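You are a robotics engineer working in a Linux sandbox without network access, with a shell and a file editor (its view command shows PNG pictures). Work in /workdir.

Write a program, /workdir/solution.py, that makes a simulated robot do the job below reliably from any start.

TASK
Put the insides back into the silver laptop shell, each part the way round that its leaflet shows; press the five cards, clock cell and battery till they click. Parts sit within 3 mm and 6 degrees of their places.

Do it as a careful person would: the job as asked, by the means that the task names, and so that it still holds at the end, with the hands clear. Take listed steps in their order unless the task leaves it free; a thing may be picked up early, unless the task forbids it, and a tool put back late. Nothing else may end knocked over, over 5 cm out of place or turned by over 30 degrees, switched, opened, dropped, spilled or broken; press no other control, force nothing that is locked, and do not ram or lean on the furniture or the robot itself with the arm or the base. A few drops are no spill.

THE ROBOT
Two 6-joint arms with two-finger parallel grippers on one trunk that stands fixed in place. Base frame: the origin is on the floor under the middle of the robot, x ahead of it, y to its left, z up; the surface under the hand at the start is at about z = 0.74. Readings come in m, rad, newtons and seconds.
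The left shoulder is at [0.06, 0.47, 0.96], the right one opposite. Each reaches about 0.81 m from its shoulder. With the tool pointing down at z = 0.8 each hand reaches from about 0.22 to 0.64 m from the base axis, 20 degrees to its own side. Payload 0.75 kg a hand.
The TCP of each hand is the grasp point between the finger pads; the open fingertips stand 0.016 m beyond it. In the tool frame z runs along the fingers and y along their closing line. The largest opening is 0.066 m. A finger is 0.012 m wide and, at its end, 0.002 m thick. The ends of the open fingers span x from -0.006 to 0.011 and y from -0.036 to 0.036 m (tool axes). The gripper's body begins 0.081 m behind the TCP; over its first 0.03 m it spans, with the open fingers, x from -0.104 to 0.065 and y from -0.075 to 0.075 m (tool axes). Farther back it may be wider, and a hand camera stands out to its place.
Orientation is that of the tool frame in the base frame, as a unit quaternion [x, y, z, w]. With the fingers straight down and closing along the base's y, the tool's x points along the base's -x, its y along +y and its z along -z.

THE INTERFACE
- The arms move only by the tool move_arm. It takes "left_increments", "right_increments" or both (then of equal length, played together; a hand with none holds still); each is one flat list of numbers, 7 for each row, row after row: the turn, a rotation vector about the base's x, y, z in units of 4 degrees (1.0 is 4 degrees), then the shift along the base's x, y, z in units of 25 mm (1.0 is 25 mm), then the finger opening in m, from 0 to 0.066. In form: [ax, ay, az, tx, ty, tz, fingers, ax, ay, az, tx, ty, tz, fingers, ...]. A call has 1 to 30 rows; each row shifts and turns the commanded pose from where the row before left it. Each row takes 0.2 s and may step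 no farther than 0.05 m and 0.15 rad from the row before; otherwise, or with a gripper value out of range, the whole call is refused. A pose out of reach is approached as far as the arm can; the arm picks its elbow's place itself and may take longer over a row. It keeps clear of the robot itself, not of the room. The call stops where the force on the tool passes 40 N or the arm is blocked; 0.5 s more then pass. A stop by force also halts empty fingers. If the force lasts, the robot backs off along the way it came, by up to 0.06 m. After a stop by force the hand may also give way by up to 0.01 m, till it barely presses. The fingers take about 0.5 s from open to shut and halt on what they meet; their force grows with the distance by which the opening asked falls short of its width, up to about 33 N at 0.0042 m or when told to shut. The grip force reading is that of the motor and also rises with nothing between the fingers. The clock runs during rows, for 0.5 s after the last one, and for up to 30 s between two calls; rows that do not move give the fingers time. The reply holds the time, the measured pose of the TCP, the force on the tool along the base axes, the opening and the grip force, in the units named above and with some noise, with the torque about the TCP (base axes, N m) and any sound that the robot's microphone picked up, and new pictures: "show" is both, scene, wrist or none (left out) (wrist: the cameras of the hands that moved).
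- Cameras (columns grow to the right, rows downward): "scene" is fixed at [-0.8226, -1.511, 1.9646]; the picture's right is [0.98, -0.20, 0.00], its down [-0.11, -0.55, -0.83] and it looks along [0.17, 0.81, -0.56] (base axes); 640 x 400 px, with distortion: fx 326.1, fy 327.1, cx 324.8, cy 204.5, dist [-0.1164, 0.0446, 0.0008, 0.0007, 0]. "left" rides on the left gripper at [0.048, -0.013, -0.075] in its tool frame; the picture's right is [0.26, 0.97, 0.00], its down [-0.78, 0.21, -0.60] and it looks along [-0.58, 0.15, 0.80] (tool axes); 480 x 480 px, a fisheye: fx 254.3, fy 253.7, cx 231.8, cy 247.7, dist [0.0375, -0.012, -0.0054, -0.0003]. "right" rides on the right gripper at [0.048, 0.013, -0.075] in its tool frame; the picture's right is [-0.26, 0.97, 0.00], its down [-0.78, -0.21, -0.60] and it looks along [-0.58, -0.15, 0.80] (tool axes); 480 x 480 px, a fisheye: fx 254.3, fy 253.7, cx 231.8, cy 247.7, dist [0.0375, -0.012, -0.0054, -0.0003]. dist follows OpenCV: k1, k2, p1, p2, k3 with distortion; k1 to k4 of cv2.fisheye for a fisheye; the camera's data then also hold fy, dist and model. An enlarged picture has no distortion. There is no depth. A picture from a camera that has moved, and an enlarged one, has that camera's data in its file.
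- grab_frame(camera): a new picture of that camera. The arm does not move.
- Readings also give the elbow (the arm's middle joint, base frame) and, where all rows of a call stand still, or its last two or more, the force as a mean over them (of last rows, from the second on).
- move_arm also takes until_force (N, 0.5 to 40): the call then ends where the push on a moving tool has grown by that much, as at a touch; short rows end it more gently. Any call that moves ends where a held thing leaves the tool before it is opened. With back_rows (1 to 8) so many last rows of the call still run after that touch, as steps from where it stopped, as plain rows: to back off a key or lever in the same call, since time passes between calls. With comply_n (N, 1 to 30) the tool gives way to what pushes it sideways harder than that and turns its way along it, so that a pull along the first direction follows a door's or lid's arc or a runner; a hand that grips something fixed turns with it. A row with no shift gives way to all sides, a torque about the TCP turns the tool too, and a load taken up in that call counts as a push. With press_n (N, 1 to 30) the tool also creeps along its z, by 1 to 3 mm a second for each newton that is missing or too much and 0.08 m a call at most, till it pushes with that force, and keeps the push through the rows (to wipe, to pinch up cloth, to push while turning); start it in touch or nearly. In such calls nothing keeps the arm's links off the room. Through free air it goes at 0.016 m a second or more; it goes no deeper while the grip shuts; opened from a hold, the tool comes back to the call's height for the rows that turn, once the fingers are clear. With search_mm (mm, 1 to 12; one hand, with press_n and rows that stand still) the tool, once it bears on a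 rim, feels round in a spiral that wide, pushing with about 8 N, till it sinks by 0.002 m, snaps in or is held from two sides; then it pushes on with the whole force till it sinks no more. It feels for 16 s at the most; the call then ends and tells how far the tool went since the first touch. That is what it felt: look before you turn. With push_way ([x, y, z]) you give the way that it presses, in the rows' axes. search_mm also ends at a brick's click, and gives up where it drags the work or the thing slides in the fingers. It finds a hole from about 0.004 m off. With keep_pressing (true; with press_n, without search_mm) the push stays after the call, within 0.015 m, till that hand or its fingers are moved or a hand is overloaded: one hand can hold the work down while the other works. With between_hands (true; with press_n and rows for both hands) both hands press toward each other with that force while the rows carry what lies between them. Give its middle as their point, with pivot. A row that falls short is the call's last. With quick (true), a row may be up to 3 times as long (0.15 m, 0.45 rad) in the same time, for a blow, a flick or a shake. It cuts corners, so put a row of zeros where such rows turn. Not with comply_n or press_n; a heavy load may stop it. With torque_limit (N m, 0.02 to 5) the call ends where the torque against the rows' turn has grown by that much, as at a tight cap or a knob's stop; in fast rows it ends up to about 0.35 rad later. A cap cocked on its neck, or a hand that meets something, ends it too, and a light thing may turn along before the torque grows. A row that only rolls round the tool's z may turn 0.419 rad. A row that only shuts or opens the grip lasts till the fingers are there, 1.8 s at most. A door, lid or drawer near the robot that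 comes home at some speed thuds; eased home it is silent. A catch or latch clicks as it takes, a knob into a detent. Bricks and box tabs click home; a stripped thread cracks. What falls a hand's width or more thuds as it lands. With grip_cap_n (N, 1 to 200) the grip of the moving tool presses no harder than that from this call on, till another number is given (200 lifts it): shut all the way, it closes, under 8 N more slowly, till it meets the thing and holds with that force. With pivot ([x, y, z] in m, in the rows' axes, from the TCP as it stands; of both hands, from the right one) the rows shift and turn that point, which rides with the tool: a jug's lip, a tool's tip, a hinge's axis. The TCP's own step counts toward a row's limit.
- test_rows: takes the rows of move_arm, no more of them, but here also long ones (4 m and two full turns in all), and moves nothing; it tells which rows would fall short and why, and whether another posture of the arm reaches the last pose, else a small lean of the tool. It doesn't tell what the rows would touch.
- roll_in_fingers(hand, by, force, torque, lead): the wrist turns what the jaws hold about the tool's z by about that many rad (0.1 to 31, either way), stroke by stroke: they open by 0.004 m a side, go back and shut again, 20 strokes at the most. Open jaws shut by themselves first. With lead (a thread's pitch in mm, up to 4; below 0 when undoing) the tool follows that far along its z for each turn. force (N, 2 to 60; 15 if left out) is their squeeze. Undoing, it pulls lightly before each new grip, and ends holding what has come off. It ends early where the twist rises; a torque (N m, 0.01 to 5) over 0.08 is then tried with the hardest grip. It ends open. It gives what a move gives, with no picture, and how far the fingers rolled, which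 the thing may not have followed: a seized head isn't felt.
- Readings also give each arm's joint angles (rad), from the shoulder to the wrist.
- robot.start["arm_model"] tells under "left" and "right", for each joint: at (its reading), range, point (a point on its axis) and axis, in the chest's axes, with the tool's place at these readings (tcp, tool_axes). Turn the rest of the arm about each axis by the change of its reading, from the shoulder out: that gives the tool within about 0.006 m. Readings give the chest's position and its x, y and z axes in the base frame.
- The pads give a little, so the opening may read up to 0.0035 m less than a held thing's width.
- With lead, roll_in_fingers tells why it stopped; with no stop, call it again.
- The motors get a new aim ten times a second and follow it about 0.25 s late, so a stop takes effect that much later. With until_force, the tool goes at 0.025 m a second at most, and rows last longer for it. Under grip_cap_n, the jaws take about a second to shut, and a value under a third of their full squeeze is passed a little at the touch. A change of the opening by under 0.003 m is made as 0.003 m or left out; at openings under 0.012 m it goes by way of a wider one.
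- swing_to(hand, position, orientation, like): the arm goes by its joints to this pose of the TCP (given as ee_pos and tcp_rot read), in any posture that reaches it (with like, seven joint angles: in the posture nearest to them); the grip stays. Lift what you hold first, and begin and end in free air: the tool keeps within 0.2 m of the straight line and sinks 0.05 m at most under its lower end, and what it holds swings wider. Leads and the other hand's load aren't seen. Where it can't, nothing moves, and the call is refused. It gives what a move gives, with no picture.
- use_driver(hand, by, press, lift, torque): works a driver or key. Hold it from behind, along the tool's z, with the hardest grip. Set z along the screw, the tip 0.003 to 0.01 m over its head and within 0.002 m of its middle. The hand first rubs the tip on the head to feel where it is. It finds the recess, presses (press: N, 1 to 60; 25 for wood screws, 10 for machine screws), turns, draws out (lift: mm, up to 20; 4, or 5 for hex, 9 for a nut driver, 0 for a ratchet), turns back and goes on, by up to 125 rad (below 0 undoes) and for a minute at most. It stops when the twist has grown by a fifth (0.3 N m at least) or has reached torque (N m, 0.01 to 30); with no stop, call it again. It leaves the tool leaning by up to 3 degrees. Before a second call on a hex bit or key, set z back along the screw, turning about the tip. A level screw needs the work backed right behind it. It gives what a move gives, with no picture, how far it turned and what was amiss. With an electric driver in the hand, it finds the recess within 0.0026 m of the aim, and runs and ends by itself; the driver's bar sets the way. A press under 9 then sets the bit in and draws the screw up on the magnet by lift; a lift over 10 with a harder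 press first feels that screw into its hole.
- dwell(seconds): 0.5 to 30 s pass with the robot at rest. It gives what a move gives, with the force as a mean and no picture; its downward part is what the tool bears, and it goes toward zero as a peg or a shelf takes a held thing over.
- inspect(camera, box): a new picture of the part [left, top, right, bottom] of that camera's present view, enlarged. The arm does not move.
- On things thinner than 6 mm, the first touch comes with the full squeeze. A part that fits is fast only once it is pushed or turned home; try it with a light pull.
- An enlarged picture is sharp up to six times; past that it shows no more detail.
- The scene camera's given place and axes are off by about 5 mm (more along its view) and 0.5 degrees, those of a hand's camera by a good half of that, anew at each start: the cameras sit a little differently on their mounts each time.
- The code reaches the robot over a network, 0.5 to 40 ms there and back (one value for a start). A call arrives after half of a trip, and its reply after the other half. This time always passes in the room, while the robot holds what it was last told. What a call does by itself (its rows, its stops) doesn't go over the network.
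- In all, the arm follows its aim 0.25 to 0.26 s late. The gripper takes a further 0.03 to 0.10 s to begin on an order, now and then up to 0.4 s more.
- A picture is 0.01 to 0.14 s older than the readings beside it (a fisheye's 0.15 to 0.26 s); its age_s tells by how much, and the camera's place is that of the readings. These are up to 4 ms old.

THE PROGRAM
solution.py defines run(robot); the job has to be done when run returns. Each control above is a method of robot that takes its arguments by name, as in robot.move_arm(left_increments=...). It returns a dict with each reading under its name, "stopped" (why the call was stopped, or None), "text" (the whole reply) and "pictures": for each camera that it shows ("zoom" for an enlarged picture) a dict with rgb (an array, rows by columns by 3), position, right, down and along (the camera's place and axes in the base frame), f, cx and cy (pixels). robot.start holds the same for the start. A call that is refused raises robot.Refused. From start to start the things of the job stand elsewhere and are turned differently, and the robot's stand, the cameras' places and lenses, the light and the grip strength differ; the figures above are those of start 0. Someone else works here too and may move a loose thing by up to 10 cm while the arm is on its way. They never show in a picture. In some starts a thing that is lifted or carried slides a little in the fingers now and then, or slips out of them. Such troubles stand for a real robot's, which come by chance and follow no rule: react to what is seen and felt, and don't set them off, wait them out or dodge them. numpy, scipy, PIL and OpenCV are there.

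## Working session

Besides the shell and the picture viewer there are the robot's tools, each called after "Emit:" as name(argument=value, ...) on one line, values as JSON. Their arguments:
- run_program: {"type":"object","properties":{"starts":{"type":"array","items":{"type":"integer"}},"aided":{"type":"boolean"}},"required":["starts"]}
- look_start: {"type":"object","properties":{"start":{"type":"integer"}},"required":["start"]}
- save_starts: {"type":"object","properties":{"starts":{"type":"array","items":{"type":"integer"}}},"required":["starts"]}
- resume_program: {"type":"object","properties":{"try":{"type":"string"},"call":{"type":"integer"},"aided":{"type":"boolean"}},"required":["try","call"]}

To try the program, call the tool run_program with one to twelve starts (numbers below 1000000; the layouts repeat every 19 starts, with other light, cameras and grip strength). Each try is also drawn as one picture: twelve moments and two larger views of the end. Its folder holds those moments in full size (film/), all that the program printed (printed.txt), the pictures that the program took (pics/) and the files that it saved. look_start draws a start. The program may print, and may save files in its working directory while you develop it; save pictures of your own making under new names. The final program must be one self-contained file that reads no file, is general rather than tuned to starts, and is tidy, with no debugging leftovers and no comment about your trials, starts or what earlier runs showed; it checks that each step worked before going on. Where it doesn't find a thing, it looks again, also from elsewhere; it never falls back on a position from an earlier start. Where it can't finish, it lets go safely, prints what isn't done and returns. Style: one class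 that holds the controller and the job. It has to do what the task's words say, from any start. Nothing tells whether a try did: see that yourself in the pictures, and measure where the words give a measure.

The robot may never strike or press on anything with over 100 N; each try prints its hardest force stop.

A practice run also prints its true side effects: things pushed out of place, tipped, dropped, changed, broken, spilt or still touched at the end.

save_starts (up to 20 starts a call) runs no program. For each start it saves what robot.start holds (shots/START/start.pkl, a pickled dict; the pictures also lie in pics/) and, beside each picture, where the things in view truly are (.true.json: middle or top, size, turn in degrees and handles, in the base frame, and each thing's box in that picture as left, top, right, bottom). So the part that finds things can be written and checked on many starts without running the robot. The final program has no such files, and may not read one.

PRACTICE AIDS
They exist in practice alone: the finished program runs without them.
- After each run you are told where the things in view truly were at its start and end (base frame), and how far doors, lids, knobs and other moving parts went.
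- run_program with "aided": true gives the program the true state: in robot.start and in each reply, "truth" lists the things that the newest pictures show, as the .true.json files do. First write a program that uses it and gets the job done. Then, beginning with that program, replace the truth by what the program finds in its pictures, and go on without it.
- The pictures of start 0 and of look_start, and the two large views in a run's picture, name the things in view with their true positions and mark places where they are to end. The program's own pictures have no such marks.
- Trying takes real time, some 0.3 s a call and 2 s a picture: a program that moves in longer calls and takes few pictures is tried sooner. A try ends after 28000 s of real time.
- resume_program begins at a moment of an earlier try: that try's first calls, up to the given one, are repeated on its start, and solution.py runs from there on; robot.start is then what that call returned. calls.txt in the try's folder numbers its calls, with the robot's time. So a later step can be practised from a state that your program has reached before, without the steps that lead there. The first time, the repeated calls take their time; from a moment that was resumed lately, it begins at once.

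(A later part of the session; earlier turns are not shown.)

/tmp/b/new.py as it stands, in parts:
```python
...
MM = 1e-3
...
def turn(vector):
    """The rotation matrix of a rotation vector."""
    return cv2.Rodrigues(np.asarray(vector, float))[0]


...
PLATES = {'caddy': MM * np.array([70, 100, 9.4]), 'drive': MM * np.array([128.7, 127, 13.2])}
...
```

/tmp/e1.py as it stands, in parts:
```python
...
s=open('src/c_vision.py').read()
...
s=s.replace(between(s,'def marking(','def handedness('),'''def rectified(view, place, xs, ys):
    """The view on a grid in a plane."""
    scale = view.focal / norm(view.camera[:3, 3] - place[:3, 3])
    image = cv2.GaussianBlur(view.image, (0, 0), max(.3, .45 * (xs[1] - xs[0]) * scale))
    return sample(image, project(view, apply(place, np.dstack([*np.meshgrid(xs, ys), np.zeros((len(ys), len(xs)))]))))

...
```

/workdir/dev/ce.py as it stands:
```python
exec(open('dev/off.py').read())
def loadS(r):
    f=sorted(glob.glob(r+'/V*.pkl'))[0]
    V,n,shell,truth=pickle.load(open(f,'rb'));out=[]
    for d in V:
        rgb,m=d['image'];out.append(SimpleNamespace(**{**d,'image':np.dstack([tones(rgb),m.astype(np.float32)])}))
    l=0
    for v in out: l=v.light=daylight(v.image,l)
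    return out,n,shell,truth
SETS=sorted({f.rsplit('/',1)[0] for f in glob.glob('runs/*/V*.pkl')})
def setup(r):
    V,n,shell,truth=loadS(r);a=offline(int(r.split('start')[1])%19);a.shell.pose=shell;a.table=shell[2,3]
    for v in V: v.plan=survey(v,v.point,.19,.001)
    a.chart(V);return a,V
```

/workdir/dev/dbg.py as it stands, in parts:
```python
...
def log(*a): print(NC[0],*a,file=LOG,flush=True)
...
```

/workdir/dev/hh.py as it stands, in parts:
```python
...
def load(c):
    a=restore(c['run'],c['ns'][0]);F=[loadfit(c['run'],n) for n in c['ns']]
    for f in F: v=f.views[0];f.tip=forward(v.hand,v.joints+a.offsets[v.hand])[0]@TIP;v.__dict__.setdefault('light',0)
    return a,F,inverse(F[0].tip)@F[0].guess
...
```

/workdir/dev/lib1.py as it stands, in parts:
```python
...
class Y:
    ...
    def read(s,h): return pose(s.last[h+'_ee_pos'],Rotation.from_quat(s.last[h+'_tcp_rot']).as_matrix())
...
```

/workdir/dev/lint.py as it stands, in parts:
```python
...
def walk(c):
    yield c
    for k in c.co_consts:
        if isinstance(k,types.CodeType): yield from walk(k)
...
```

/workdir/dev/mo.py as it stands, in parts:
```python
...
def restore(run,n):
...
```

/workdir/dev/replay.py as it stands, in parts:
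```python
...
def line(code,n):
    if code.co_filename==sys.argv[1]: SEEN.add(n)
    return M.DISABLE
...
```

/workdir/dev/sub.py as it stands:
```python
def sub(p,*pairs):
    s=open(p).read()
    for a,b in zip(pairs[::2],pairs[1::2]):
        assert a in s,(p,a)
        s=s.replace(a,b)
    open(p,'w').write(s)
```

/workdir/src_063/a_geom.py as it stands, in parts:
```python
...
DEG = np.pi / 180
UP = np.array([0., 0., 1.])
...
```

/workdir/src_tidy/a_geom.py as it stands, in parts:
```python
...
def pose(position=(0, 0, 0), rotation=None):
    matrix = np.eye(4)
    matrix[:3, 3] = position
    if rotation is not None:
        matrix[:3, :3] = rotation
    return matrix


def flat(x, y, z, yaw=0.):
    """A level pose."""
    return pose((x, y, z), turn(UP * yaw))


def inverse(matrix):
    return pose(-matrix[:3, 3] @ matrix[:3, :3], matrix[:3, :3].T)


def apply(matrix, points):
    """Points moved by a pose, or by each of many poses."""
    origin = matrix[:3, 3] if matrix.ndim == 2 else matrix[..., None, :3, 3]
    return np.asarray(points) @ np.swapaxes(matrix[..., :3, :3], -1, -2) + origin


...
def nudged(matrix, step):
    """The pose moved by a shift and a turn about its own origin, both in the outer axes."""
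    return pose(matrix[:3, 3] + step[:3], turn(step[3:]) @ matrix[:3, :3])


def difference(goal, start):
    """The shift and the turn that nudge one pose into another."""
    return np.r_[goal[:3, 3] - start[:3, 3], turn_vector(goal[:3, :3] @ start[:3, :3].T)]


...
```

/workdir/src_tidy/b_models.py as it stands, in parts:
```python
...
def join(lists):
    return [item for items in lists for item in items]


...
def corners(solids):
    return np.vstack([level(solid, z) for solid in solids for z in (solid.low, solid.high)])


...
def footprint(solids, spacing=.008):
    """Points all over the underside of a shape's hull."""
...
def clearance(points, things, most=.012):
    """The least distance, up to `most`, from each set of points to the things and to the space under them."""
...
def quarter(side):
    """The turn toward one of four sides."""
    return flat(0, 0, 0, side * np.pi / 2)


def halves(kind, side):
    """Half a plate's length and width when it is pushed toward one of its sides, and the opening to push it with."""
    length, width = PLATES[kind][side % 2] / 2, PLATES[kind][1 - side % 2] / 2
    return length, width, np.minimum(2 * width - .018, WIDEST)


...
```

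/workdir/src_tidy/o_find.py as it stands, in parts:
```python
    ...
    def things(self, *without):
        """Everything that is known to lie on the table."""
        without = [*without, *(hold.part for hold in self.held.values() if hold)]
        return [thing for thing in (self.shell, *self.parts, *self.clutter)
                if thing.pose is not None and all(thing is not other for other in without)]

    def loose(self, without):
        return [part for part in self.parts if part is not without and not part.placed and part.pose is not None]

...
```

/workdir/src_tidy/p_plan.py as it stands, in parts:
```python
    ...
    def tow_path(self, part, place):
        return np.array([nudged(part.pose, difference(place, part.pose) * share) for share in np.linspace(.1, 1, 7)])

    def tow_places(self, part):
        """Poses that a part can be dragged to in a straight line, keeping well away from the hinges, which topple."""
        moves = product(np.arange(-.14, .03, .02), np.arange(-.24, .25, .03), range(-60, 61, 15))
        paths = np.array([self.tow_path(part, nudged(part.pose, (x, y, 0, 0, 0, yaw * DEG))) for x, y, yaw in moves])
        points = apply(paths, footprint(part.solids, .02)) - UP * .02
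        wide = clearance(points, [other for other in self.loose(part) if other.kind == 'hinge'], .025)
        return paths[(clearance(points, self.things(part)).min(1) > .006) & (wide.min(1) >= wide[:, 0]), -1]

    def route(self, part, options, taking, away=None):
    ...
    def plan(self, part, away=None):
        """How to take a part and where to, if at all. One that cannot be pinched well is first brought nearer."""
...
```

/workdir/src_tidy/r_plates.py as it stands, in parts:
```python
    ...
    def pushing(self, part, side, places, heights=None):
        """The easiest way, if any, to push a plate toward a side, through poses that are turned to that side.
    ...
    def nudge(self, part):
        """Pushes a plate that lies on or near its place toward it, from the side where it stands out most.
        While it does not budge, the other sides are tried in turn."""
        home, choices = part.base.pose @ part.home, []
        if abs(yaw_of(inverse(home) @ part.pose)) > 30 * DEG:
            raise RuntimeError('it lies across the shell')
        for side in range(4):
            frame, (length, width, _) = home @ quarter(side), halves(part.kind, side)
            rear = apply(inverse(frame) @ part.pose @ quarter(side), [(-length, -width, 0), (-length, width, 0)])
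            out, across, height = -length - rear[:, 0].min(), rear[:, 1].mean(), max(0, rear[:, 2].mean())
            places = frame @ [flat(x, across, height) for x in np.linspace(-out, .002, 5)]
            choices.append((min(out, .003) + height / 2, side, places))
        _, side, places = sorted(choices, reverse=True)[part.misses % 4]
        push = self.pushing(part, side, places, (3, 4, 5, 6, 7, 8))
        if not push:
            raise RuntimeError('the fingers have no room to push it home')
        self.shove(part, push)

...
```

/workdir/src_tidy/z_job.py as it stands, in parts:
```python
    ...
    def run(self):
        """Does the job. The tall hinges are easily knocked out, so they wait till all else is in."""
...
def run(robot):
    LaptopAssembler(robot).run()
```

```bash
cd /workdir && cat src/o_find.py; grep -n "def clearance" -A28 src/b_models.py; grep TOW runs/06[234]*/log.txt | cut -c1-220
```

```text
    # Keeping track of the things on the table.

    def things(self, *without):
        """Everything that is known to lie on the table."""
        without = [*without, *(hold.part for hold in self.held.values() if hold)]
        return [thing for thing in (self.shell, *self.parts, *self.clutter)
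                if thing.pose is not None and all(thing is not other for other in without)]

    def loose(self, without):
        return [part for part in self.parts if part is not without and not part.placed and part.pose is not None]

    def assembly(self, base, without=None):
        """A thing and all the parts that it holds."""
        return [base] + join(self.assembly(part, without) for part in self.parts
                             if part.base is base and part.placed and part is not without)

    def update(self, thing, place):
        """Notes a new pose of a thing, and of the parts that it holds."""
        change = place @ inverse(thing.pose)
        for member in self.assembly(thing):
            member.pose = squared(change @ member.pose)

    def reshape(self, part, kind):
        part.kind, part.solids = kind, SHAPES[kind]

    def middle(self, part, place=None):
        """The point of a part to look at."""
        return apply(part.pose if place is None else place, UP * part.solids[0].high)

    def span(self, part):
        """The size of a view that shows a part and what is round it."""
        return .03 + 2 * norm(corners(part.solids)[:, :2]).max()

    def surface(self, points, *without):
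        """The height of whatever lies under a point or under several."""
        heights = self.table + np.arange(0, .03, .001)
        free = clearance(np.atleast_2d(points) * (1, 1, 0) + heights[:, None, None] * UP, self.things(*without)) > 0
        return heights[np.argmax(free)]

    def masked(self, views, part, *others):
        """The views without what stands higher than a part, and without brackets that could pass for its edges."""
        top, obstacles = self.middle(part)[2] + MM, []
        for thing in self.things(part, *others, *self.clutter):
            solids = thing.solids[1:] if thing.kind in ('shell', 'board') else thing.solids
            alike = part.solids[0].colour if thing is self.shell else None
            solids = [solid for solid in solids if thing.pose[2, 3] + solid.high > top or solid.colour == alike]
            obstacles += bodies(solids, thing.pose)
        return [hide(view, obstacles) for view in views]

    def register(self, base, view, without=None):
        """Measures the shell or the board, with all that it holds, afresh in a view.
        Gives its pose as it appears there."""
        members, before = self.assembly(base, without), base.pose
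        focus = before @ pose(apply(inverse(before), view.point) * (1, 1, 0))
        solids = [solid for member in members for solid in moved(member.solids, inverse(focus) @ member.pose)
                  if solid.outline.min(0).max() < view.size and solid.outline.max(0).min() > -view.size]
        for error in (2 * MM, 8 * MM):
            doubt = [error, error, .0015, .006, .006, 6 * error]
            found = fit(solids, focus, self.masked([view], *members), doubt, 2 * error)
            if found.count > 25 and found.quality > (.4 if found.count > 150 and error < 3 * MM else .5):
                break
        else:
            raise RuntimeError(f'the {base.kind} is not where it was')
        change = inverse(focus) @ found.pose
        self.update(self.shell, focus @ flat(*change[:2, 3], 0, yaw_of(change)) @ inverse(focus) @ self.shell.pose)
        return found.pose @ inverse(focus) @ before

    def follow_shell(self, point):
        """Measures the shell near a point; where it has moved far, finds it anew."""
        try:
            self.register(self.shell, self.look(point, .24))
        except RuntimeError:
            before = self.shell.pose
            view = self.look(before[:3, 3], .46)
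            for _, x, y, yaw in search('shell', survey(view, view.point, .36, .003), 3):
                turned = wrap(2 * (yaw - yaw_of(before))) / 2
                self.update(self.shell, flat(x, y, 0, turned) @ pose(UP * self.table, before[:3, :3]))
                with suppress(RuntimeError):
                    self.register(self.shell, view)
                    return
            self.update(self.shell, before)

    # Finding the parts.

    def overview(self, x, y, size=.38):
        view = self.look(np.array([x, y, self.table + .008]), size, [HANDS[int(y < 0)]], tilt=0)
        view.plan = survey(view, view.point, size / 2, .001)
        discount(view.plan, view.camera[:3, 3], self.assembly(self.shell) + self.bare)
        return view

    def sweep(self):
        """Looks over the whole table and finds the parts that are not in their places, the large ones first."""
        views = [self.overview(x, y * side) for side in SIDES for x, y in SWEEP]
        self.chart(views)
        loose = [(part, part.pose) for part in self.parts if not part.placed and not part.lying]
        for part, _ in loose:
            part.pose = None
        for part, before in sorted(loose, key=lambda pair: -self.span(pair[0])):
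            if not self.spot(part, views):
                part.pose = before
        return views

    def chart(self, views):
        """Finds the mat, the pink pads and the leaflet."""
        step, cells, origin = .004, 400, np.array([.1, -.8])
        xs, ys = np.meshgrid(*(origin[:, None] + np.arange(cells) * step))
        ground = np.dstack([xs, ys, np.full_like(xs, self.table)])
        shares, total = np.zeros((2, cells, cells)), np.full((cells, cells), 1e-9)
        for view in views:
            plan = survey(view, np.array([.9, 0, self.table]), .8, step)
            weight = plan.seen * unit(ground - view.camera[:3, 3])[..., 2] ** 16
            shares += weight * [likeness(plan, 'mat'), likeness(plan, 'pink')]
            total += weight
        mat, pink = shares / total > .35

        def patches(mask, size):
            mask = cv2.morphologyEx(np.uint8(mask), cv2.MORPH_OPEN, np.ones((size, size)))
            outlines = cv2.findContours(mask, cv2.RETR_EXTERNAL, cv2.CHAIN_APPROX_SIMPLE)[0]
            return [np.float32(origin + line[:, 0] * step) for line in outlines if cv2.contourArea(line) > 200]

        def obstacle(kind, outline, slabs):
            outline = cv2.convexHull(outline)[:, 0] / MM
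            solids = join(prism(outline + (back, 0), 0, high, 'white') for back, high in slabs)
            return SimpleNamespace(kind=kind, solids=solids, pose=flat(0, 0, self.table))

        self.mat = cv2.convexHull(np.vstack(patches(mat, 7)))
        self.bare = [
            SimpleNamespace(solids=box(500, side * 200, 800, 400, 0, 0, 'slate'), pose=flat(0, edge, self.table))
            for side, edge in zip(SIDES, (self.mat[..., 1].min(), self.mat[..., 1].max()))]
        inside = cv2.fillConvexPoly(np.zeros((cells, cells), np.uint8), np.int32((self.mat - origin) / step), 1) > 0
        pink = cv2.morphologyEx(np.uint8(pink & inside), cv2.MORPH_CLOSE, np.ones((5, 5))) > 0
        emptied = all(part.placed for part in self.parts if part.kind in THIN)
        slab = [(0, (PEDESTAL if emptied else PAD) / MM)]
        self.clutter = [obstacle('pad', cv2.boxPoints(cv2.minAreaRect(outline)), slab) for outline in patches(pink, 3)]
        leaning = [(.3 * high - 12, high) for high in range(40, 360, 40)]
        self.clutter += [obstacle('leaflet', outline, leaning)
                         for outline in patches(inside & ~mat & ~pink & (total > 1e-6), 17) if outline[:, 0].min() > .6]

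    def recognise(self, kind, guess, views, error, method=fit):
        """The best fit of a kind of part near a guess, whichever way round it lies."""
        uneven = clearance(apply(guess, corners(SHAPES[kind])) - UP * .03, [self.shell, *self.clutter]) < .003
        tilted = kind == 'pipe' or uneven and FALLEN.get(kind, kind) in self.dropped
        doubt, fits = doubts(kind, error, .004, .1 if tilted else .03, .1), []
        for name in [name for name in FALLEN if FALLEN[name] == FALLEN.get(kind)] or [kind]:
            length, width, _ = np.ptp(corners(SHAPES[name]), axis=0)
            square = abs(length - width) < .0045 and 'cell' not in name
            symmetric = name in EQUAL_TURNS or name in FALLEN or 'upright' in name
            yaws = range(0, 180 if symmetric else 360, 90 if square else 180)
            for slide, yaw in product(SLIDES.get(name, [0]), yaws):
                if not slide or max(found.quality for found in fits) < .88:
                    start = guess @ flat(0, slide * MM, 0, yaw * DEG)
                    fits.append((fit if slide else method)(SHAPES[name], start, views, doubt, error))
                    fits[-1].kind = name
        return max(fits, key=lambda found: found.quality + .02 * (found is fits[0]))

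    def candidates(self, part, views):
        """The likeliest places of a part in wide views, the best first, each with its score and its view.
        Places where a like part is known to be, and those far off the mat, are passed over."""
        if 'cell' in part.kind:
            places = [(place, view) for view in views for place in circles(view, view.point, view.size / 2)]
            alike = ['blower']
        else:
            places = [(place, view) for view in views for place in search(part.kind, view.plan)]
            alike = PINCHES if part.kind in FALLEN else THIN if part.kind in THIN else [part.kind]
        taken = [(other.pose[:2, 3], .006 if other.placed and other.kind in THIN else .02)
                 for other in self.things(part) if other.kind in alike]
        beyond, chosen = .06 if part.pose is None else .14, []
        for (score, x, y, yaw), view in sorted(places, key=lambda pair: -pair[0][0]):
            known = any(norm(spot - (x, y)) < radius for spot, radius in taken)
            if score >= .27 and not known and cv2.pointPolygonTest(self.mat, (x, y), True) >= -beyond:
                taken.append((np.array([x, y]), .02))
                chosen.append((score, flat(x, y, view.point[2], yaw), view))
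        return chosen[:6]

    def resting_heights(self, part, place):
        """The heights at which a part may lie at a place: on a pedestal, on what is under it, or across things."""
        point = place[:3, 3]
        under, top = self.surface(point, part), self.surface(apply(place, .7 * footprint(part.solids)), part)
        padded = part.kind in THIN and under > self.surface(point, part, *self.clutter)
        across = part.kind in self.dropped and top > under + .003
        return [z for z, possible in ((self.table + PEDESTAL, padded), (under, True), (top, across)) if possible]

    def spot(self, part, views):
        """Seeks a part in wide views; tells whether it is found. The cell is too small there for a fit."""
        tiny, error, best = 'cell' in part.kind, .003 if part.kind in FALLEN else .005, None
        for score, place, view in self.candidates(part, views):
            if best and score < best.score:
                break
            point, eye = place[:3, 3], view.camera[:3, 3]
            showing = [other for other in views if np.abs(project(other, point) - 240).max() < 220]
            steepest = sorted(showing, key=lambda other: unit(point - other.camera[:3, 3])[2])[:3]
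            for z in self.resting_heights(part, place):
                x, y, _ = eye + (point - eye) * (eye[2] - z - part.solids[0].high) / (eye[2] - point[2])
                found = SimpleNamespace(pose=pose((x, y, z), place[:3, :3]), quality=1)
                if not tiny:
                    found = self.recognise(part.kind, found.pose, steepest, error)
                found.score = score * min(1, found.quality / .75)
                if found.quality > .45 and (not best or (found.score, found.quality) > (best.score, best.quality)):
                    best = found
        if best and best.score > (.75 if tiny else .27 if best.quality > .8 else .36):
            part.pose = best.pose
            return True
        return False

    def examine(self, part, wish=None):
        """Takes a close look at a part where it is thought to be; gives the view if it is there."""
        size = self.span(part) + (.12 if part.lying else 0)
        views = self.masked([self.look(self.middle(part), size, wish=wish)], part)
        if part.lying and self.recognise(part.lying.kind, part.lying.pose, views, .012, refit).quality > .7:
            self.flatten(part, part.lying.pose)
        if 'cell' in part.kind:
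            (score, x, y, _), = circles(views[0], self.middle(part), .03, 1)
            if score < .65:
                return None
            part.pose = flat(x, y, part.pose[2, 3])
        found = self.recognise(part.kind, part.pose, views, .012 if part.kind in PLATES else .005, refit)
        if part.lying:
            standing = flat(*found.pose[:2, 3], self.surface(found.pose[:3, 3], part), yaw_of(found.pose))
            if abs(standing[2, 3] - found.pose[2, 3]) > 2 * MM:
                found = self.recognise(part.kind, standing, views, .005, refit)
            there = found.quality > .65
        elif part.kind in FALLEN:
            proper = FALLEN[part.kind]
            there = found.quality > .6 and not face_up(views[0], self.recognise(proper, found.pose, views, .003))
        else:
            there = face_up(views[0], found) if self.may_have_fallen(part) else found.quality > .55
        if not there:
            return None
        self.reshape(part, found.kind)
        self.update(part, found.pose)
        return views[0]

    def may_have_fallen(self, part):
        return part.kind in self.dropped and part.kind in FALLEN.values()

    def glimpses(self, part):
        """Ever wider sets of views to seek a part in, beginning with none at all."""
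        if part.pose is not None:
            x, y = part.pose[:2, 3]
            yield []
            for size in (.22, .38) if part.kind in self.dropped and self.span(part) < .12 else (.38,):
                yield [self.overview(x, y, size)]
        yield self.sweep()

    def sight(self, part, views):
        return (not views or self.spot(part, views)) and self.examine(part)

    def salvage(self, part, views):
        """Seeks a part as lying on its back or side; if it does, takes one step toward righting it and says so."""
        kind = part.kind
        try:
            self.reshape(part, 'fallen ' + kind)
            if not self.sight(part, views):
                return False
            self.fetch(part)
            return True
        finally:
            self.reshape(part, kind)

    def locate(self, part, turns=6):
        """Finds a part: where it was last seen, else round about there, else anywhere on the table.
        Rights it if it has fallen over."""
        if part.lying and part.misses < 3 and (self.examine(part) or self.examine(part, (60, 10))):
            return
        if part.lying:
            self.flatten(part, part.lying.pose)
        for views in self.glimpses(part):
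            if self.sight(part, views):
                return
            if turns and self.may_have_fallen(part) and self.salvage(part, views):
                self.locate(part, turns - 1)
                return
        part.pose = None
        self.dropped.add(part.kind)
        raise RuntimeError('it was not found')

    def hinges_swapped(self, left, right):
        """Looks at both hinges, from more sides while in doubt; tells whether each has been taken for the other."""
        evidence = 0
        for wish in (0, 5), (70, 15), (-70, 15):
            for hinge, sign in (left, 1), (right, -1):
                view = self.examine(hinge, wish)
                if view:
                    evidence += sign * handedness(view, hinge.pose)
                else:
                    self.locate(hinge)
            if abs(evidence) > 4:
                break
        return evidence > 0

    def pair_off(self, part):
        """Of two loose hinges, gives each the place that is its own; of two loose speakers, the nearer place."""
        twins = [other for other in self.loose(None) if other.kind == part.kind]
        if len(twins) < 2 or part.kind not in ('hinge', 'speaker'):
            return
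        one, other = twins
        if part.kind == 'hinge':
            swapped = self.hinges_swapped(one, other)
        else:
            swapped = (one.pose - other.pose)[:2, 3] @ (self.shell.pose @ (one.home - other.home))[:2, 3] < 0
        if swapped:
            one.pose, other.pose = other.pose, one.pose
81:def clearance(points, things, most=.012):
82-    """The least distance, up to `most`, from each set of points to the things and to the space under them."""
83-    every = points.reshape(-1, 3)
84-    least = np.full(len(every), most)
85-
86-    def within(some, low, high, top):
87-        x, y, z = some.T
88-        return np.flatnonzero((x > low[0] - most) & (x < high[0] + most)
89-                              & (y > low[1] - most) & (y < high[1] + most) & (z < top + most))
90-
91-    for thing in things:
92-        hull = apply(thing.pose, corners(thing.solids))
93-        near = within(every, hull.min(0), hull.max(0), hull[:, 2].max())
94-        if not len(near):
95-            continue
96-        local = apply(inverse(thing.pose), every[near])
97-        for solid in thing.solids:
98-            close = within(local, *solid.bounds, solid.high)
99-            if len(close):
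100-                normals = unit(np.roll(solid.outline, -1, 0) - solid.outline) @ [[0, -1], [1, 0]]
101-                aside = (local[close, :2] @ normals.T - (solid.outline * normals).sum(1)).max(1)
102-                least[near[close]] = np.minimum(least[near[close]], np.maximum(aside, local[close, 2] - solid.high))
103-    return least.reshape(points.shape[:-1]).min(-1)
104-
105-
106-SHAPES = {
107-    'shell': (
108-        # Floor and walls.
109-        box(0, 0, 370, 245, 1, 4, 'silver')
runs/062_start45/log.txt:923    route battery c6.1 left w44 tip[89.3  0.  12. ] lean30 RELAY [551.5 200.4 0.7 | -0.1 -0.3 94.7] TOW
runs/062_start50/log.txt:1198    route battery c9.9 left w49 tip[ 0.5  0.1 11.5] lean24 RELAY [546.3 220.9 1.8 | 0.1 -0.3 -81.5] TOW
runs/062_start56/log.txt:1615    route battery c24.7 left w49 tip[-88.3   0.5  13.2] lean-48 RELAY [633.8 154.3 -1.0 | -0.3 -0.0 -71.0] TOW
runs/062_start57/log.txt:1203    route battery c5.4 left w44 tip[-89.5  -0.   11.5] lean24 RELAY [579.8 214.6 0.7 | -0.1 -0.5 -75.2] TOW
runs/062_start59/log.txt:1222    route battery c6.8 left w44 tip[88.9  0.  12.4] lean36 RELAY [533.5 -72.2 0.7 | -0.4 -1.5 89.0] TOW
runs/063_start75/log.txt:975    route battery c24.6 left w49 tip[-88.3   0.5  13.2] lean-48 RELAY [613.2 124.5 -1.3 | 0.0 -0.5 -71.1] TOW
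runs/063_start76/log.txt:1397    route battery c5.4 left w44 tip[-89.5  -0.   11.5] lean24 RELAY [579.6 214.6 0.3 | -0.1 -0.4 -60.2] TOW
runs/063_start77/log.txt:1050    route battery c16.9 left w59 tip[-89.1   0.5  12.4] lean36 RELAY [632.0 248.1 0.1 | -1.1 -0.1 -78.6] TOW
runs/063_start78/log.txt:1124    route battery c6.8 left w44 tip[88.9  0.  12.4] lean36 RELAY [533.8 -71.6 -0.3 | 0.4 -1.3 89.1] TOW
runs/063_start81/log.txt:1010    route battery c12.1 right w49 tip[89.   0.3 12.4] lean36 RELAY [596.3 -109.4 -2.7 | -0.0 1.1 -100.3] TOW
runs/063_start85/log.txt:1111    route battery c11.6 left w49 tip[-89.    0.3  12.4] lean36 RELAY [595.3 161.0 0.1 | -1.0 -0.2 -74.1] TOW
runs/064_start82/log.txt:998    route battery c12.2 right w49 tip[89.   0.3 12.4] lean36 RELAY [640.0 -138.4 -1.6 | 0.1 0.3 -109.4] TOW
runs/064_start89/log.txt:1025    route battery c11.2 left w49 tip[-89.3   0.2  12. ] lean30 RELAY [535.8 109.5 2.8 | 0.1 -0.6 -95.2] TOW
runs/064_start90/log.txt:865    route battery c14.1 right w44 tip[-88.9  -0.   12.4] lean36 RELAY [613.0 -258.3 -0.6 | 0.6 -0.2 80.6] TOW
runs/064_start95/log.txt:1204    route battery c5.4 left w44 tip[-89.5  -0.   11.5] lean24 RELAY [578.8 215.0 -0.0 | 0.3 -0.2 -75.2] TOW
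```

```bash
cd /workdir && cat > /tmp/t1.py <<'EOF'
__name__='x'; exec(open('dev/mo.py').read())
import re,time
np.set_printoptions(precision=1,suppress=True,linewidth=200)
def tow_places(self, part, wide):
    moves = product(np.arange(-.14, .03, .02), np.arange(-.24, .25, .03), range(-60, 61, 15))
    paths = np.array([self.tow_path(part, nudged(part.pose, (x, y, 0, 0, 0, yaw * DEG))) for x, y, yaw in moves])
    points = apply(paths, footprint(part.solids, .02)) - UP * .02
    free = clearance(points, self.things(part)).min(1) > .006
    for thing in self.things(part):
        if thing.kind in wide and not getattr(thing,'placed',False):
            rooms = clearance(points, [thing], wide[thing.kind])
            free &= rooms.min(1) >= rooms[:, 0]
    return paths[free, -1]
for f in sorted(glob.glob('runs/06[234]*/log.txt')):
    for l in open(f):
        if 'TOW' in l:
            n=int(l.split()[0]);run=f[:-8]
            out=[]
            for wide in ({'hinge':.025},{'hinge':.025,'pad':.018},{'hinge':.025,'pad':.025}):
                a=restore(run,n);part=[p for p in a.parts if p.kind=='battery'][0]
                a.tow_places=lambda p:tow_places(a,p,wide)
                leg=a.plan(part)
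                if leg is None: out.append('NONE');continue
                if leg.relay is None: out.append('direct');continue
                pts=apply(a.tow_path(part,leg.relay),footprint(part.solids,.005))-UP*.02
                pads=[t for t in a.clutter if t.kind=='pad']
                out.append('c%.1f %s %s pad %.0f->%.0f oth %.0f'%(leg.cost,leg.towed,(difference(leg.relay,part.pose)*[1e3,1e3,1e3,57,57,57])[[0,1,5]].round(),clearance(pts[:1],pads,.05).min()*1e3,clearance(pts,pads,.05).min()*1e3,clearance(pts,a.things(part,*a.clutter),.05).min()*1e3))
            print(run[5:],n,' | '.join(out),flush=True)
EOF
time python3 /tmp/t1.py
```

```text
062_start45 923 c6.1 True [-40. 240. -15.] pad 50->10 oth 11 | c6.6 True [-40. 210. -15.] pad 50->38 oth 9 | c6.6 True [-40. 210. -15.] pad 50->38 oth 9
062_start50 1198 c9.9 True [-60.  60.  15.] pad 50->50 oth 13 | c9.9 True [-60.  60.  15.] pad 50->50 oth 13 | c9.9 True [-60.  60.  15.] pad 50->50 oth 13
062_start56 1615 c25.5 True [-20. 210. -15.] pad 50->34 oth 26 | c25.5 True [-20. 210. -15.] pad 50->34 oth 26 | c25.5 True [-20. 210. -15.] pad 50->34 oth 26
062_start57 1203 c5.4 True [-60. 120.   0.] pad 50->16 oth 20 | c5.4 True [-60. 120.  15.] pad 50->20 oth 12 | c5.5 True [-60.  90.   0.] pad 50->46 oth 13
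062_start59 1222 c6.8 True [-80.   0. -30.] pad 50->50 oth 13 | c6.8 True [-80.   0. -30.] pad 50->50 oth 13 | c6.8 True [-80.   0. -30.] pad 50->50 oth 13
063_start75 975 c24.5 True [-20. 210.   0.] pad 50->34 oth 9 | c24.5 True [-20. 210.   0.] pad 50->34 oth 9 | c24.5 True [-20. 210.   0.] pad 50->34 oth 9
063_start76 1397 c5.4 True [-60. 120.  15.] pad 50->20 oth 12 | c5.4 True [-60. 120.  15.] pad 50->20 oth 12 | c5.5 True [-60.  90.   0.] pad 50->46 oth 14
063_start77 1050 c16.9 True [-20. 180.  15.] pad 50->9 oth 14 | c17.0 True [-20. 150.  15.] pad 50->33 oth 9 | c17.0 True [-20. 150.  15.] pad 50->33 oth 9
063_start78 1124 c6.9 True [-80.  30. -30.] pad 50->50 oth 14 | c6.9 True [-80.  30. -30.] pad 50->50 oth 14 | c6.9 True [-80.  30. -30.] pad 50->50 oth 14
063_start81 1010 c11.7 True [  0. -90. -15.] pad 50->12 oth 22 | c11.9 True [ 20. -60. -30.] pad 50->46 oth 18 | c11.9 True [ 20. -60. -30.] pad 50->46 oth 18
063_start85 1111 c11.5 True [-40.  90.  15.] pad 50->16 oth 6 | c11.7 True [ 0. 90. 30.] pad 50->23 oth 19 | c11.8 True [-20.  60.  15.] pad 50->47 oth 20
064_start82 998 c12.0 True [  0. -90. -15.] pad 50->24 oth 25 | c12.0 True [  0. -90. -15.] pad 50->24 oth 25 | c12.0 True [  0. -90. -15.] pad 50->24 oth 25
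064_start89 1025 c11.2 True [-80.  30.   0.] pad 50->50 oth 21 | c11.2 True [-80.  30.   0.] pad 50->50 oth 21 | c11.2 True [-80.  30.   0.] pad 50->50 oth 21
064_start90 865 c14.0 True [   0. -240.    0.] pad 50->8 oth 21 | c14.6 True [   0. -240.   15.] pad 50->21 oth 23 | c15.5 True [  0. -90.   0.] pad 50->34 oth 20
064_start95 1204 c5.4 True [-60. 120.   0.] pad 50->16 oth 21 | c5.4 True [-60. 120.  15.] pad 50->20 oth 13 | c5.5 True [-60.  90.   0.] pad 50->46 oth 14
real	0m57.869s
user	1m8.901s
sys	0m0.168s
```

```bash
cd /workdir && cat > /tmp/e.py <<'EOF'
exec(open('dev/sub.py').read())
sub('src/p_plan.py',
'''        """Poses that a part can be dragged to in a straight line, keeping well away from the hinges, which topple."""
''','''        """Poses that a part can be dragged to in a straight line. It keeps well away from the hinges, which would
        topple, and from the pads, which it would take along."""
''',
'''        wide = clearance(points, [other for other in self.loose(part) if other.kind == 'hinge'], .025)
        return paths[(clearance(points, self.things(part)).min(1) > .006) & (wide.min(1) >= wide[:, 0]), -1]
''','''        free = clearance(points, self.things(part)).min(1) > .006
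        for thing in self.loose(part) + self.clutter:
            if thing.kind in ('hinge', 'pad'):
                rooms = clearance(points, [thing], .025)
                free &= rooms.min(1) >= rooms[:, 0]
        return paths[free, -1]
''')
EOF
python3 /tmp/e.py; grep -n "def pushers" -A32 src/b_models.py; grep -n "def halves" -A8 src/b_models.py; grep -n "^PLATES\|^SHORT\|^PAD\|^PEDESTAL\|^SLANT" src/*.py; bash dev/s.sh 064_start90 640 1030 170 | grep -v "fit \|lower\|TEXT" | head -90
```

```text
412:def pushers(kind, heights, shut):
413-    """Poses of fingertips that push along x on a plate's edge at x = 0, some mm above its underside, and their costs.
414-    Open fingers push side by side, shut ones with the back of one of them."""
415-    ridges = np.linspace(FINGER[[2, 3]], FINGER[[7, 5]], 200).reshape(-1, 3)
416-    tips, costs = [], []
417-    for height, heading, lean in product(heights, np.radians((90, -90) if shut else (0, 180)), range(-24, 49, 12)):
418-        axes = tool_axes(heading, lean * DEG)
419-        points = np.vstack([ridges, ridges * (1, -1, 1)]) @ axes.T
420-        z = height * MM - points[:, 2].min()
421-        points = points[points[:, 2] + z < PLATES[kind][2]]
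422-        tips.append(pose((-points[:, 0].max(), -points[:, 1].mean(), z), axes))
423-        costs.append(((lean - 12 * np.cos(heading)) / 30) ** 2 + (height - heights[0]) / 2)
424-    return np.array(tips), np.array(costs)
425-
426-
427-@cache
428-def levers(kind, step):
429-    """Paths on which the open fingers tip a plate up by the pad of one of them, its foot against a stop, in steps of
430-    some degrees, and their costs. The tool rolls along for part of the way."""
431-    length, _, thickness = PLATES[kind]
432-    paths, costs = [], []
433-    for side, lean, follow in product(SIDES, (0, 15, 30, -15), (50, 40, 30)):
434-        rear = -length / 2, 0, .003 + .005 * abs(np.sin(lean * DEG))
435-        path = []
436-        for angle in np.radians(np.arange(0, 91, step)):
437-            axes = turn([0, min(angle, follow * DEG) - 14 * DEG, 0]) @ tool_axes(side * np.pi / 2, lean * DEG)
438-            contact = apply(tipped(kind, angle), rear) - (thickness * np.sin(angle), 0, 0)
439-            path.append(pose(contact - side * axes[:, 1] * WIDEST / 2, axes))
440-        paths.append(path)
441-        costs.append(abs(lean) / 20 + (50 - follow) / 10)
442-    return np.array(paths), np.array(costs)
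443-
444-
405:def halves(kind, side):
406-    """Half a plate's length and width when it is pushed toward one of its sides, and the opening to push it with."""
407-    length, width = PLATES[kind][side % 2] / 2, PLATES[kind][1 - side % 2] / 2
408-    return length, width, np.minimum(2 * width - .018, WIDEST)
409-
410-
411-@cache
412-def pushers(kind, heights, shut):
413-    """Poses of fingertips that push along x on a plate's edge at x = 0, some mm above its underside, and their costs.
src/b_models.py:218:PAD, PEDESTAL = .0055, .0135
src/b_models.py:383:PLATES = {'caddy': MM * np.array([70, 100, 9.4]), 'drive': MM * np.array([128.7, 127, 13.2])}
src/b_models.py:384:SHORT = {'caddy': .0065, 'drive': .026}
src/b_models.py:385:SLANT = 45 * DEG
640    shove left 39.6 to [343.3 247.4 1.3 | -0.2 -0.0 1.9]
640 STATE caddy t=1197 cpu=84
642   at [341.5 246.3 1.4 | -0.2 0.0 1.9] ([0.337, 0.25, 0.745], 2.0, 0)
649    shove left 113.1 to [418.4 184.6 1.4 | -0.2 0.2 -91.2]
649 STATE caddy t=1218 cpu=86
651   at [418.1 194.2 1.6 | -0.3 0.4 -79.6] ([0.413, 0.197, 0.745], -79.0, 0)
656    shove left 9.6 to [418.4 184.6 1.3 | 0.0 0.0 -91.2]
656 STATE caddy t=1232 cpu=86
658   at [422.8 184.7 1.4 | -0.3 0.6 -91.0] ([0.418, 0.188, 0.745], -90.0, 0)
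658  > stand_up caddy
666  > follow_shell
668 STATE upright caddy t=1263 cpu=88
670   at [421.9 146.8 1.1 | 0.0 0.0 -91.2] ([0.418, 0.15, 0.775], 90.0, 90)
670    route upright caddy c0.4 left w9 tip[-0.  -0.1 48.5] lean6 
670  > pick upright caddy
677    pinch gap 8.8 F 32.8
679    route upright caddy c0.2 left w9 tip[ 0.7 -0.7 49.2] lean6 
679  > insert left
698  > lay_down left
703    inspect caddy True [0.6 -0.2 1.2 | -0.4 0.2 -0.2][0.6 -0.2 0.0 | 0.0 0.0 -0.2]
703 STATE drive t=1316 cpu=89
705   at [317.8 -362.3 -0.6 | -0.1 0.3 91.5] ([0.321, -0.359, 0.747], -88.0, 0)
710    shove right 71.1 to [324.3 -291.8 -0.6 | -0.1 0.3 89.4]
710 STATE drive t=1333 cpu=90
713   at [319.3 -292.6 -0.5 | 0.3 -0.0 88.9] ([0.32, -0.29, 0.747], -91.0, 0)
713  > stand_up drive
722  > follow_shell
724 STATE upright drive t=1372 cpu=91
726   at [320.2 -222.2 1.1 | 0.0 -0.0 87.7] ([0.32, -0.219, 0.804], -92.0, 90)
726    route upright drive c0.4 right w13 tip[ -0.    0.1 104.5] lean6 
726  > pick upright drive
733    pinch gap 12.0 F 32.6
735    route upright drive c0.2 right w13 tip[ -1.1  -0.  105.9] lean6 
735  > insert right
752  > lay_down right
757    inspect drive False [-29.1 0.3 -0.2 | 0.1 0.7 -0.4][-29.1 0.3 -0.2 | 0.1 0.7 -0.4]
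757 STATE drive t=1422 cpu=93
759   at [431.8 -185.0 4.8 | -0.4 0.7 87.4] ([0.431, -0.181, 0.751], -92.0, 0)
759  > nudge drive
759   SETBACK in nudge the fingers have no room to push it home
759 LETGO RuntimeError: the fingers have no room to push it home
759  > follow_shell
761 STATE drive t=1427 cpu=94
763   at [431.4 -185.3 4.4 | -0.6 0.9 87.4] ([0.431, -0.181, 0.751], -92.0, 0)
763  > nudge drive
763   SETBACK in nudge the fingers have no room to push it home
763 LETGO RuntimeError: the fingers have no room to push it home
763  > follow_shell
765 STATE drive t=1431 cpu=95
767   at [431.9 -185.3 4.6 | -0.5 0.7 87.4] ([0.431, -0.181, 0.751], -92.0, 0)
767  > nudge drive
767   SETBACK in nudge the fingers have no room to push it home
767 LETGO RuntimeError: the fingers have no room to push it home
767  > follow_shell
769 STATE drive t=1436 cpu=96
771   at [431.6 -185.0 4.8 | -0.4 0.7 87.3] ([0.431, -0.181, 0.751], -92.0, 0)
771  > nudge drive
771   SETBACK in nudge the fingers have no room to push it home
771 LETGO RuntimeError: the fingers have no room to push it home
771  > follow_shell
773 STATE drive t=1441 cpu=96
775   at [431.8 -185.2 4.7 | -0.4 0.7 87.4] ([0.431, -0.181, 0.751], -92.0, 0)
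775  > nudge drive
775   SETBACK in nudge the fingers have no room to push it home
775 LETGO RuntimeError: the fingers have no room to push it home
775  > follow_shell
777 STATE drive t=1446 cpu=97
779   at [431.8 -185.1 4.4 | -0.6 0.9 87.3] ([0.431, -0.181, 0.751], -92.0, 0)
779  > nudge drive
779   SETBACK in nudge the fingers have no room to push it home
779 LETGO RuntimeError: the fingers have no room to push it home
779  > follow_shell
781 STATE drive t=1450 cpu=98
783   at [431.8 -185.3 4.5 | -0.4 0.8 87.3] ([0.431, -0.181, 0.751], -92.0, 0)
783  > nudge drive
783   SETBACK in nudge the fingers have no room to push it home
783 LETGO RuntimeError: the fingers have no room to push it home
783  > follow_shell
785 STATE drive t=1455 cpu=99
787   at [431.7 -185.1 4.7 | -0.3 0.6 87.4] ([0.431, -0.181, 0.751], -92.0, 0)
787  > nudge drive
787   SETBACK in nudge the fingers have no room to push it home
787 LETGO RuntimeError: the fingers have no room to push it home
787  > follow_shell
789 STATE speaker t=1460 cpu=100
791   at [707.4 369.9 2.2 | 0.2 0.1 -73.7] ([0.702, 0.376, 0.746], -73.0, 0) ([0.609, -0.274, 0.746], -174.0, 0)
791    route speaker c1.3 left w24 tip[-0.   0.6  6.5] lean30 
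791  > pick speaker
800    pinch gap 23.0 F 22.3
802    route speaker c0.6 left w24 tip[-0.3 -0.2  6.4] lean29 
```

```bash
cd /workdir && cat > /tmp/t2.py <<'EOF'
__name__='x'; exec(open('dev/mo.py').read())
np.set_printoptions(precision=1,suppress=True,linewidth=200)
for n in (757,761,781):
    a=restore('runs/064_start90',n)
    part=[p for p in a.parts if p.kind=='drive'][0]
    home=part.base.pose@part.home;choices=[]
    print(n,'drive',difference(inverse(home)@part.pose,np.eye(4))*1e3, 'table',a.table, 'z',part.pose[2,3]-a.table)
    for t in a.clutter:
        if t.kind=='pad' and n==757: print('pad in home frame',apply(inverse(home),apply(t.pose,corners(t.solids)))[4:]*1e3)
    for side in range(4):
        frame, (length, width, _) = home @ quarter(side), halves(part.kind, side)
        rear = apply(inverse(frame) @ part.pose @ quarter(side), [(-length, -width, 0), (-length, width, 0)])
        out, across, height = -length - rear[:, 0].min(), rear[:, 1].mean(), max(0, rear[:, 2].mean())
        places = frame @ [flat(x, across, height) for x in np.linspace(-out, .002, 5)]
        choices.append((min(out, .003) + height / 2, side, places))
    _, side, places = sorted(choices, reverse=True)[0]
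    w=halves(part.kind,side)[1];low=(3,4,5,6,7,8)
    for across,heights in (0,low),(.75*w,low),(-.75*w,low),(0,(9,)),(0,(10,)),(0,(10.7,)):
        p=a.pushing(part,side,places@flat(0,across,0),heights)
        print(side,round(across*1e3),heights,p and (p.hand,p.gap,round(p.cost,2),(p.path[0,2,3]-a.table)*1e3))
EOF
python3 /tmp/t2.py; grep -n "'drive': " -A12 src/b_models.py | head -40; sed -n 106,150p src/b_models.py
```

```text
757 drive [-29.1   0.3  -0.2   2.2  11.5  -7.7] table 0.7412292790541475 z 0.003760764424245222
pad in home frame [[408.9 -10.9   9.5]
 [412.2 -94.9   9.5]
 [580.  -88.4   9.4]
 [576.8  -4.4   9.4]]
pad in home frame [[-337.    24.2    9.6]
 [-330.3 -147.7    9.6]
 [ -82.5 -138.1    9.5]
 [ -89.2   33.8    9.5]]
0 0 (3, 4, 5, 6, 7, 8) None
0 48 (3, 4, 5, 6, 7, 8) ('right', 0, np.float64(0.15), np.float64(7.491413597358054))
0 -48 (3, 4, 5, 6, 7, 8) None
0 0 (9,) None
0 0 (10,) ('right', np.float64(0.066), np.float64(0.16), np.float64(15.527079025441925))
0 0 (10.7,) ('right', np.float64(0.066), np.float64(0.16), np.float64(16.22710365024993))
761 drive [-29.1   0.5  -0.4   3.1  12.7  -7.1] table 0.7412292790541475 z 0.0036121787876540745
0 0 (3, 4, 5, 6, 7, 8) None
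0 48 (3, 4, 5, 6, 7, 8) ('right', 0, np.float64(0.15), np.float64(7.419907955647287))
0 -48 (3, 4, 5, 6, 7, 8) None
0 0 (9,) None
0 0 (10,) ('right', np.float64(0.066), np.float64(0.16), np.float64(15.45557131255415))
0 0 (10.7,) ('right', np.float64(0.066), np.float64(0.16), np.float64(16.155595934205124))
781 drive [-29.1   0.8  -0.8   3.3  16.4  -7.5] table 0.7412292790541475 z 0.003206376428954716
0 0 (3, 4, 5, 6, 7, 8) None
0 48 (3, 4, 5, 6, 7, 8) ('right', 0, np.float64(0.15), np.float64(7.255688238927416))
0 -48 (3, 4, 5, 6, 7, 8) None
0 0 (9,) None
0 0 (10,) ('right', np.float64(0.066), np.float64(0.16), np.float64(15.291352284134586))
0 0 (10.7,) ('right', np.float64(0.066), np.float64(0.16), np.float64(15.991376906834942))
187:    'drive': (
188-        box(1.3, 0, 126, 125.5, 0, 13, 'steel') + box(-63, 0, 2.8, 128, 0, 13.5, 'black')
189-        + box(3.4, 0, 62, 46, 13, 13, 'white')),
190-    'upright caddy': box(-.3, 0, 8.8, 100, 0, 70, 'black') + box(4.4, -2, .6, 95.2, .5, 69.5, 'chrome'),
191-    'upright drive': (
192-        box(0, 0, 13, 125.5, 0, 126, 'steel') + box(0, 0, 13.2, 128, 126, 128.7, 'black')
193-        + box(-.1, 18.1, 4, 13.2, 128.7, 128.7, 'grey')),
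194-    'battery': (
195-        box(0, 0, 204, 44.3, 0, 16, 'black', 4) + box(-24.2, 0, 84.3, 28.2, 18, 18, 'white')
196-        + box(50.8, -18, 26, 5.2, 18, 18, 'yellow')),
197-    'pipe': (
198-        box(-59, -1, 15, 60, 0, 11.5, 'copper') + box(56, 0, 28, 28, 7.5, 10.5, 'copper')
199-        + box(56, 0, 13.7, 66, 10.5, 11.8, 'steel') + join(disc(56, j * 27, 4.4, 11.8, 11.8, 'black') for j in SIDES)
--
383:PLATES = {'caddy': MM * np.array([70, 100, 9.4]), 'drive': MM * np.array([128.7, 127, 13.2])}
384:SHORT = {'caddy': .0065, 'drive': .026}
385-SLANT = 45 * DEG
386-AROUND_PLATE, UNDER_PLATE = .04, .05  # Finger openings.
387-
388-
389-def tipped(kind, angle):
390-    """A plate tipped up about the lower edge of its foot."""
391-    foot = flat(PLATES[kind][0] / 2, 0, 0)
392-    return foot @ pose(rotation=turn([0, angle, 0])) @ inverse(foot)
393-
394-
395-def upright(kind):
396-    """The frame of a plate's upright shape in its own."""
SHAPES = {
    'shell': (
        # Floor and walls.
        box(0, 0, 370, 245, 1, 4, 'silver')
        + box(0, 121.3, 370, 2.4, 4, 15.5, 'steel') + box(-183.8, 0, 2.4, 245, 4, 15.5, 'steel')
        + box(-28, -121.3, 314, 2.4, 4, 15.5, 'steel') + box(165, -121.3, 40, 2.4, 4, 15.5, 'steel')
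        + box(183.8, 94.7, 2.4, 55.6, 4, 15.5, 'steel')
        # Posts and pins for the board and the blower.
        + join(disc(x, y, 8, 4, 7.8, 'black') + disc(x, y, 4.8, 7.8, 7.8, 'gold') for x, y in (
            (-88, 58.8), (-30, 31.8), (43, 58.8), (27, 21.8),
            (-40.1, -35.2), (27, -66.2), (-40.1, -88.2), (-88, -110.2)))
        + join(disc(x, y, 8, 4, 7.8, 'black') + disc(x, y, 3.4, 7.8, 13, 'gold')
               for x, y in ((-88, -8.2), (43, -110.2)))
        + join(disc(-105, y, 3.5, 4, 14.7, 'gold') for y in (54.8, 8.8))
        # Seats of the hinges and speakers, the battery, the caddy, the reader, the port board and the jack.
        + join(box(i * 162.5, 96.1, 36.8, 38.6, 4, 9.8, 'black')
               + pocket(i * 122, 96, 25.2, 39.2, 6, 2.1, 4, 9.4, 'black')
               + join(disc(i * 151, 96.1 + j * 12, 3.3, 9.8, 15.5, 'gold') for j in SIDES) for i in SIDES)
        + pocket(0, 94.8, 205.4, 45.3, 10, 2.1, 4, 12.3, 'black') + box(50, 70.1, 25.3, 3.7, 4, 11.8, 'black')
        + pocket(-143, -66.2, 71.2, 101.2, 10, 2.3, 4, 9.5, 'black') + box(-143, -12.5, 40, 5.8, 4, 10.8, 'black')
        + pocket(92, -92.1, 61.2, 43.2, 6, 2.2, 4, 8.3, 'black')
        + pocket(164, -92.1, 27.2, 43.2, 6, 2.2, 4, 8.3, 'black')
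        + pocket(136.6, -108.2, 13.3, 17.3, 3.2, 2, 4, 8.7, 'black')
        # Rails and stop of the drive.
        + join(box(118.1, 1.9 + j * 64.8, 123.4, 2.3, 4, 11.2, 'black')
               + box(63, 1.9 + j * 64.8, 14, 2.3, 11.2, 17.5, 'black')
               + box(63, 1.9 + j * 62.5, 14, 7, 17.5, 19, 'metal') for j in SIDES)
        + box(54.2, 1.9, 4.4, 43.7, 4, 13.6, 'black')),
    'board': (
        # Plate, heat sink and holes.
        box(0, -.1, 145, 183, 0, 1.8, 'blue') + box(0, 0, 26, 26, 1.8, 16, 'soot')
        + join(disc(x, y, 9.1, 1.8, 1.8, 'copper') + disc(x, y, 4.6, 1.8, 1.8, 'blue')
               for x, y in ((-65.5, 17.2), (65.5, -85)))
        # The chip's socket and the pipe's posts.
        + box(-35.5, 57.4, 42.2, 42.2, 1.8, 5.1, 'rose') + pocket(-35.5, 57.4, 36.2, 36.2, 5.2, 2.2, 5.1, 7.2, 'rose')
        + join(disc(-35.5, 57.4 + j * 27, 8, 1.8, 8.2, 'grey') + disc(-35.5, 57.4 + j * 27, 2.8, 8.2, 15, 'grey')
               for j in SIDES)
        # The cards' slots, the cell's holder and the coils.
        + card_slot(6.7, 57.4, 22, 42) + card_slot(49.8, 47.5, 30, 68) + card_slot(49.8, -40.8, 30, 68)
        + card_slot(-41.5, -16.8, 30, 27) + card_slot(-41.5, -63, 26, 22)
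        + disc(2.7, -63, 25.3, 1.8, 4.5, 'cream') + box(2.7, -63, 3.8, 11.8, 4.5, 4.5, 'gold')
        + join(disc(2.7 + i * 8.3, -63 + j * 8.3, 2.4, 4.5, 7.5, 'cream') for i in SIDES for j in SIDES)
        + join(box(x, y, 6.8, 6.8, 1.8, 5.1, 'grey')
               for x, y in ((-65.5, 63.5), (-65.5, 51.5), (-65.5, 39.5), (-47.5, 17.3)))),
    'chip': (
```

```bash
cd /workdir && cat > /tmp/e.py <<'EOF'
exec(open('dev/sub.py').read())
sub('src/r_plates.py',
'''        While it does not budge, the other sides are tried in turn."""
''','''        While it does not budge, the other sides are tried in turn. Over a pad the fingers catch just its top edge."""
''',
'''        push = self.pushing(part, side, places, (3, 4, 5, 6, 7, 8))
''','''        edge = PLATES[part.kind][2] / MM - 2.5
        push = self.pushing(part, side, places, (3, 4, 5, 6, 7, 8)) or self.pushing(part, side, places, (edge,))
''')
EOF
python3 /tmp/e.py; cat > /tmp/cov.py <<'EOF'
import pickle,glob,ast
cov=set()
for f in glob.glob('/tmp/b/cov_064_start*.pkl'): cov|=set(pickle.load(open(f,'rb')))
src=open('/tmp/b/new.py').read();L=src.split('\n');t=ast.parse(src)
for fn in ast.walk(t):
    if isinstance(fn,ast.FunctionDef):
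        un=[s.lineno for s in ast.walk(fn) if isinstance(s,ast.stmt) and s is not fn and not any(l in cov for l in range(s.lineno,s.end_lineno+1)) and not (isinstance(s,ast.Expr) and isinstance(s.value,ast.Constant))]
        if un: print(fn.name,sorted(set(un)))
EOF
python3 /tmp/cov.py; ls /tmp/b
```

```text
backward [146]
disc [195, 196]
bar [200, 201, 202]
pocket [207]
card_slot [214]
overturned [467, 468]
end_pinches [473, 474]
line [1150]
lower [1237, 1238]
allowed [1262]
raised [1292]
arc [1298]
travel [1336]
look [1378]
find_shell [1392]
calibrate [1413]
register [1510]
follow_shell [1520, 1521, 1522, 1523, 1524, 1525, 1526, 1527, 1528]
sweep [1547]
spot [1650]
examine [1661, 1667]
glimpses [1690]
salvage [1702, 1703]
locate [1713, 1718, 1719, 1720, 1721, 1722]
hinges_swapped [1733]
giving [1778, 1779, 1780, 1781]
route [1822, 1823]
plan [1857]
pick [1899, 1900, 1901]
measure_hold [1931, 1932]
tip_over [1974, 1975, 1976, 1977, 1978, 1979, 1980, 1981, 1982, 1983, 1984, 1986, 1987, 1988, 1989, 1990]
insert [2034]
press [2076]
deliver [2098, 2099]
fetch [2118, 2119, 2121]
put_aside [2124, 2125, 2126, 2127]
make_room [2131, 2132, 2133, 2134, 2135, 2136]
clear_place [2144]
next_push [2279]
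shove [2286, 2287]
lever [2305, 2306]
nudge [2363]
coax [2381, 2401]
let_go [2417, 2420]
run [2491, 2498]
cov_064_start79.pkl
cov_064_start80.pkl
cov_064_start82.pkl
cov_064_start86.pkl
cov_064_start89.pkl
cov_064_start90.pkl
cov_064_start95.pkl
new.py
old.py
replay.txt
```

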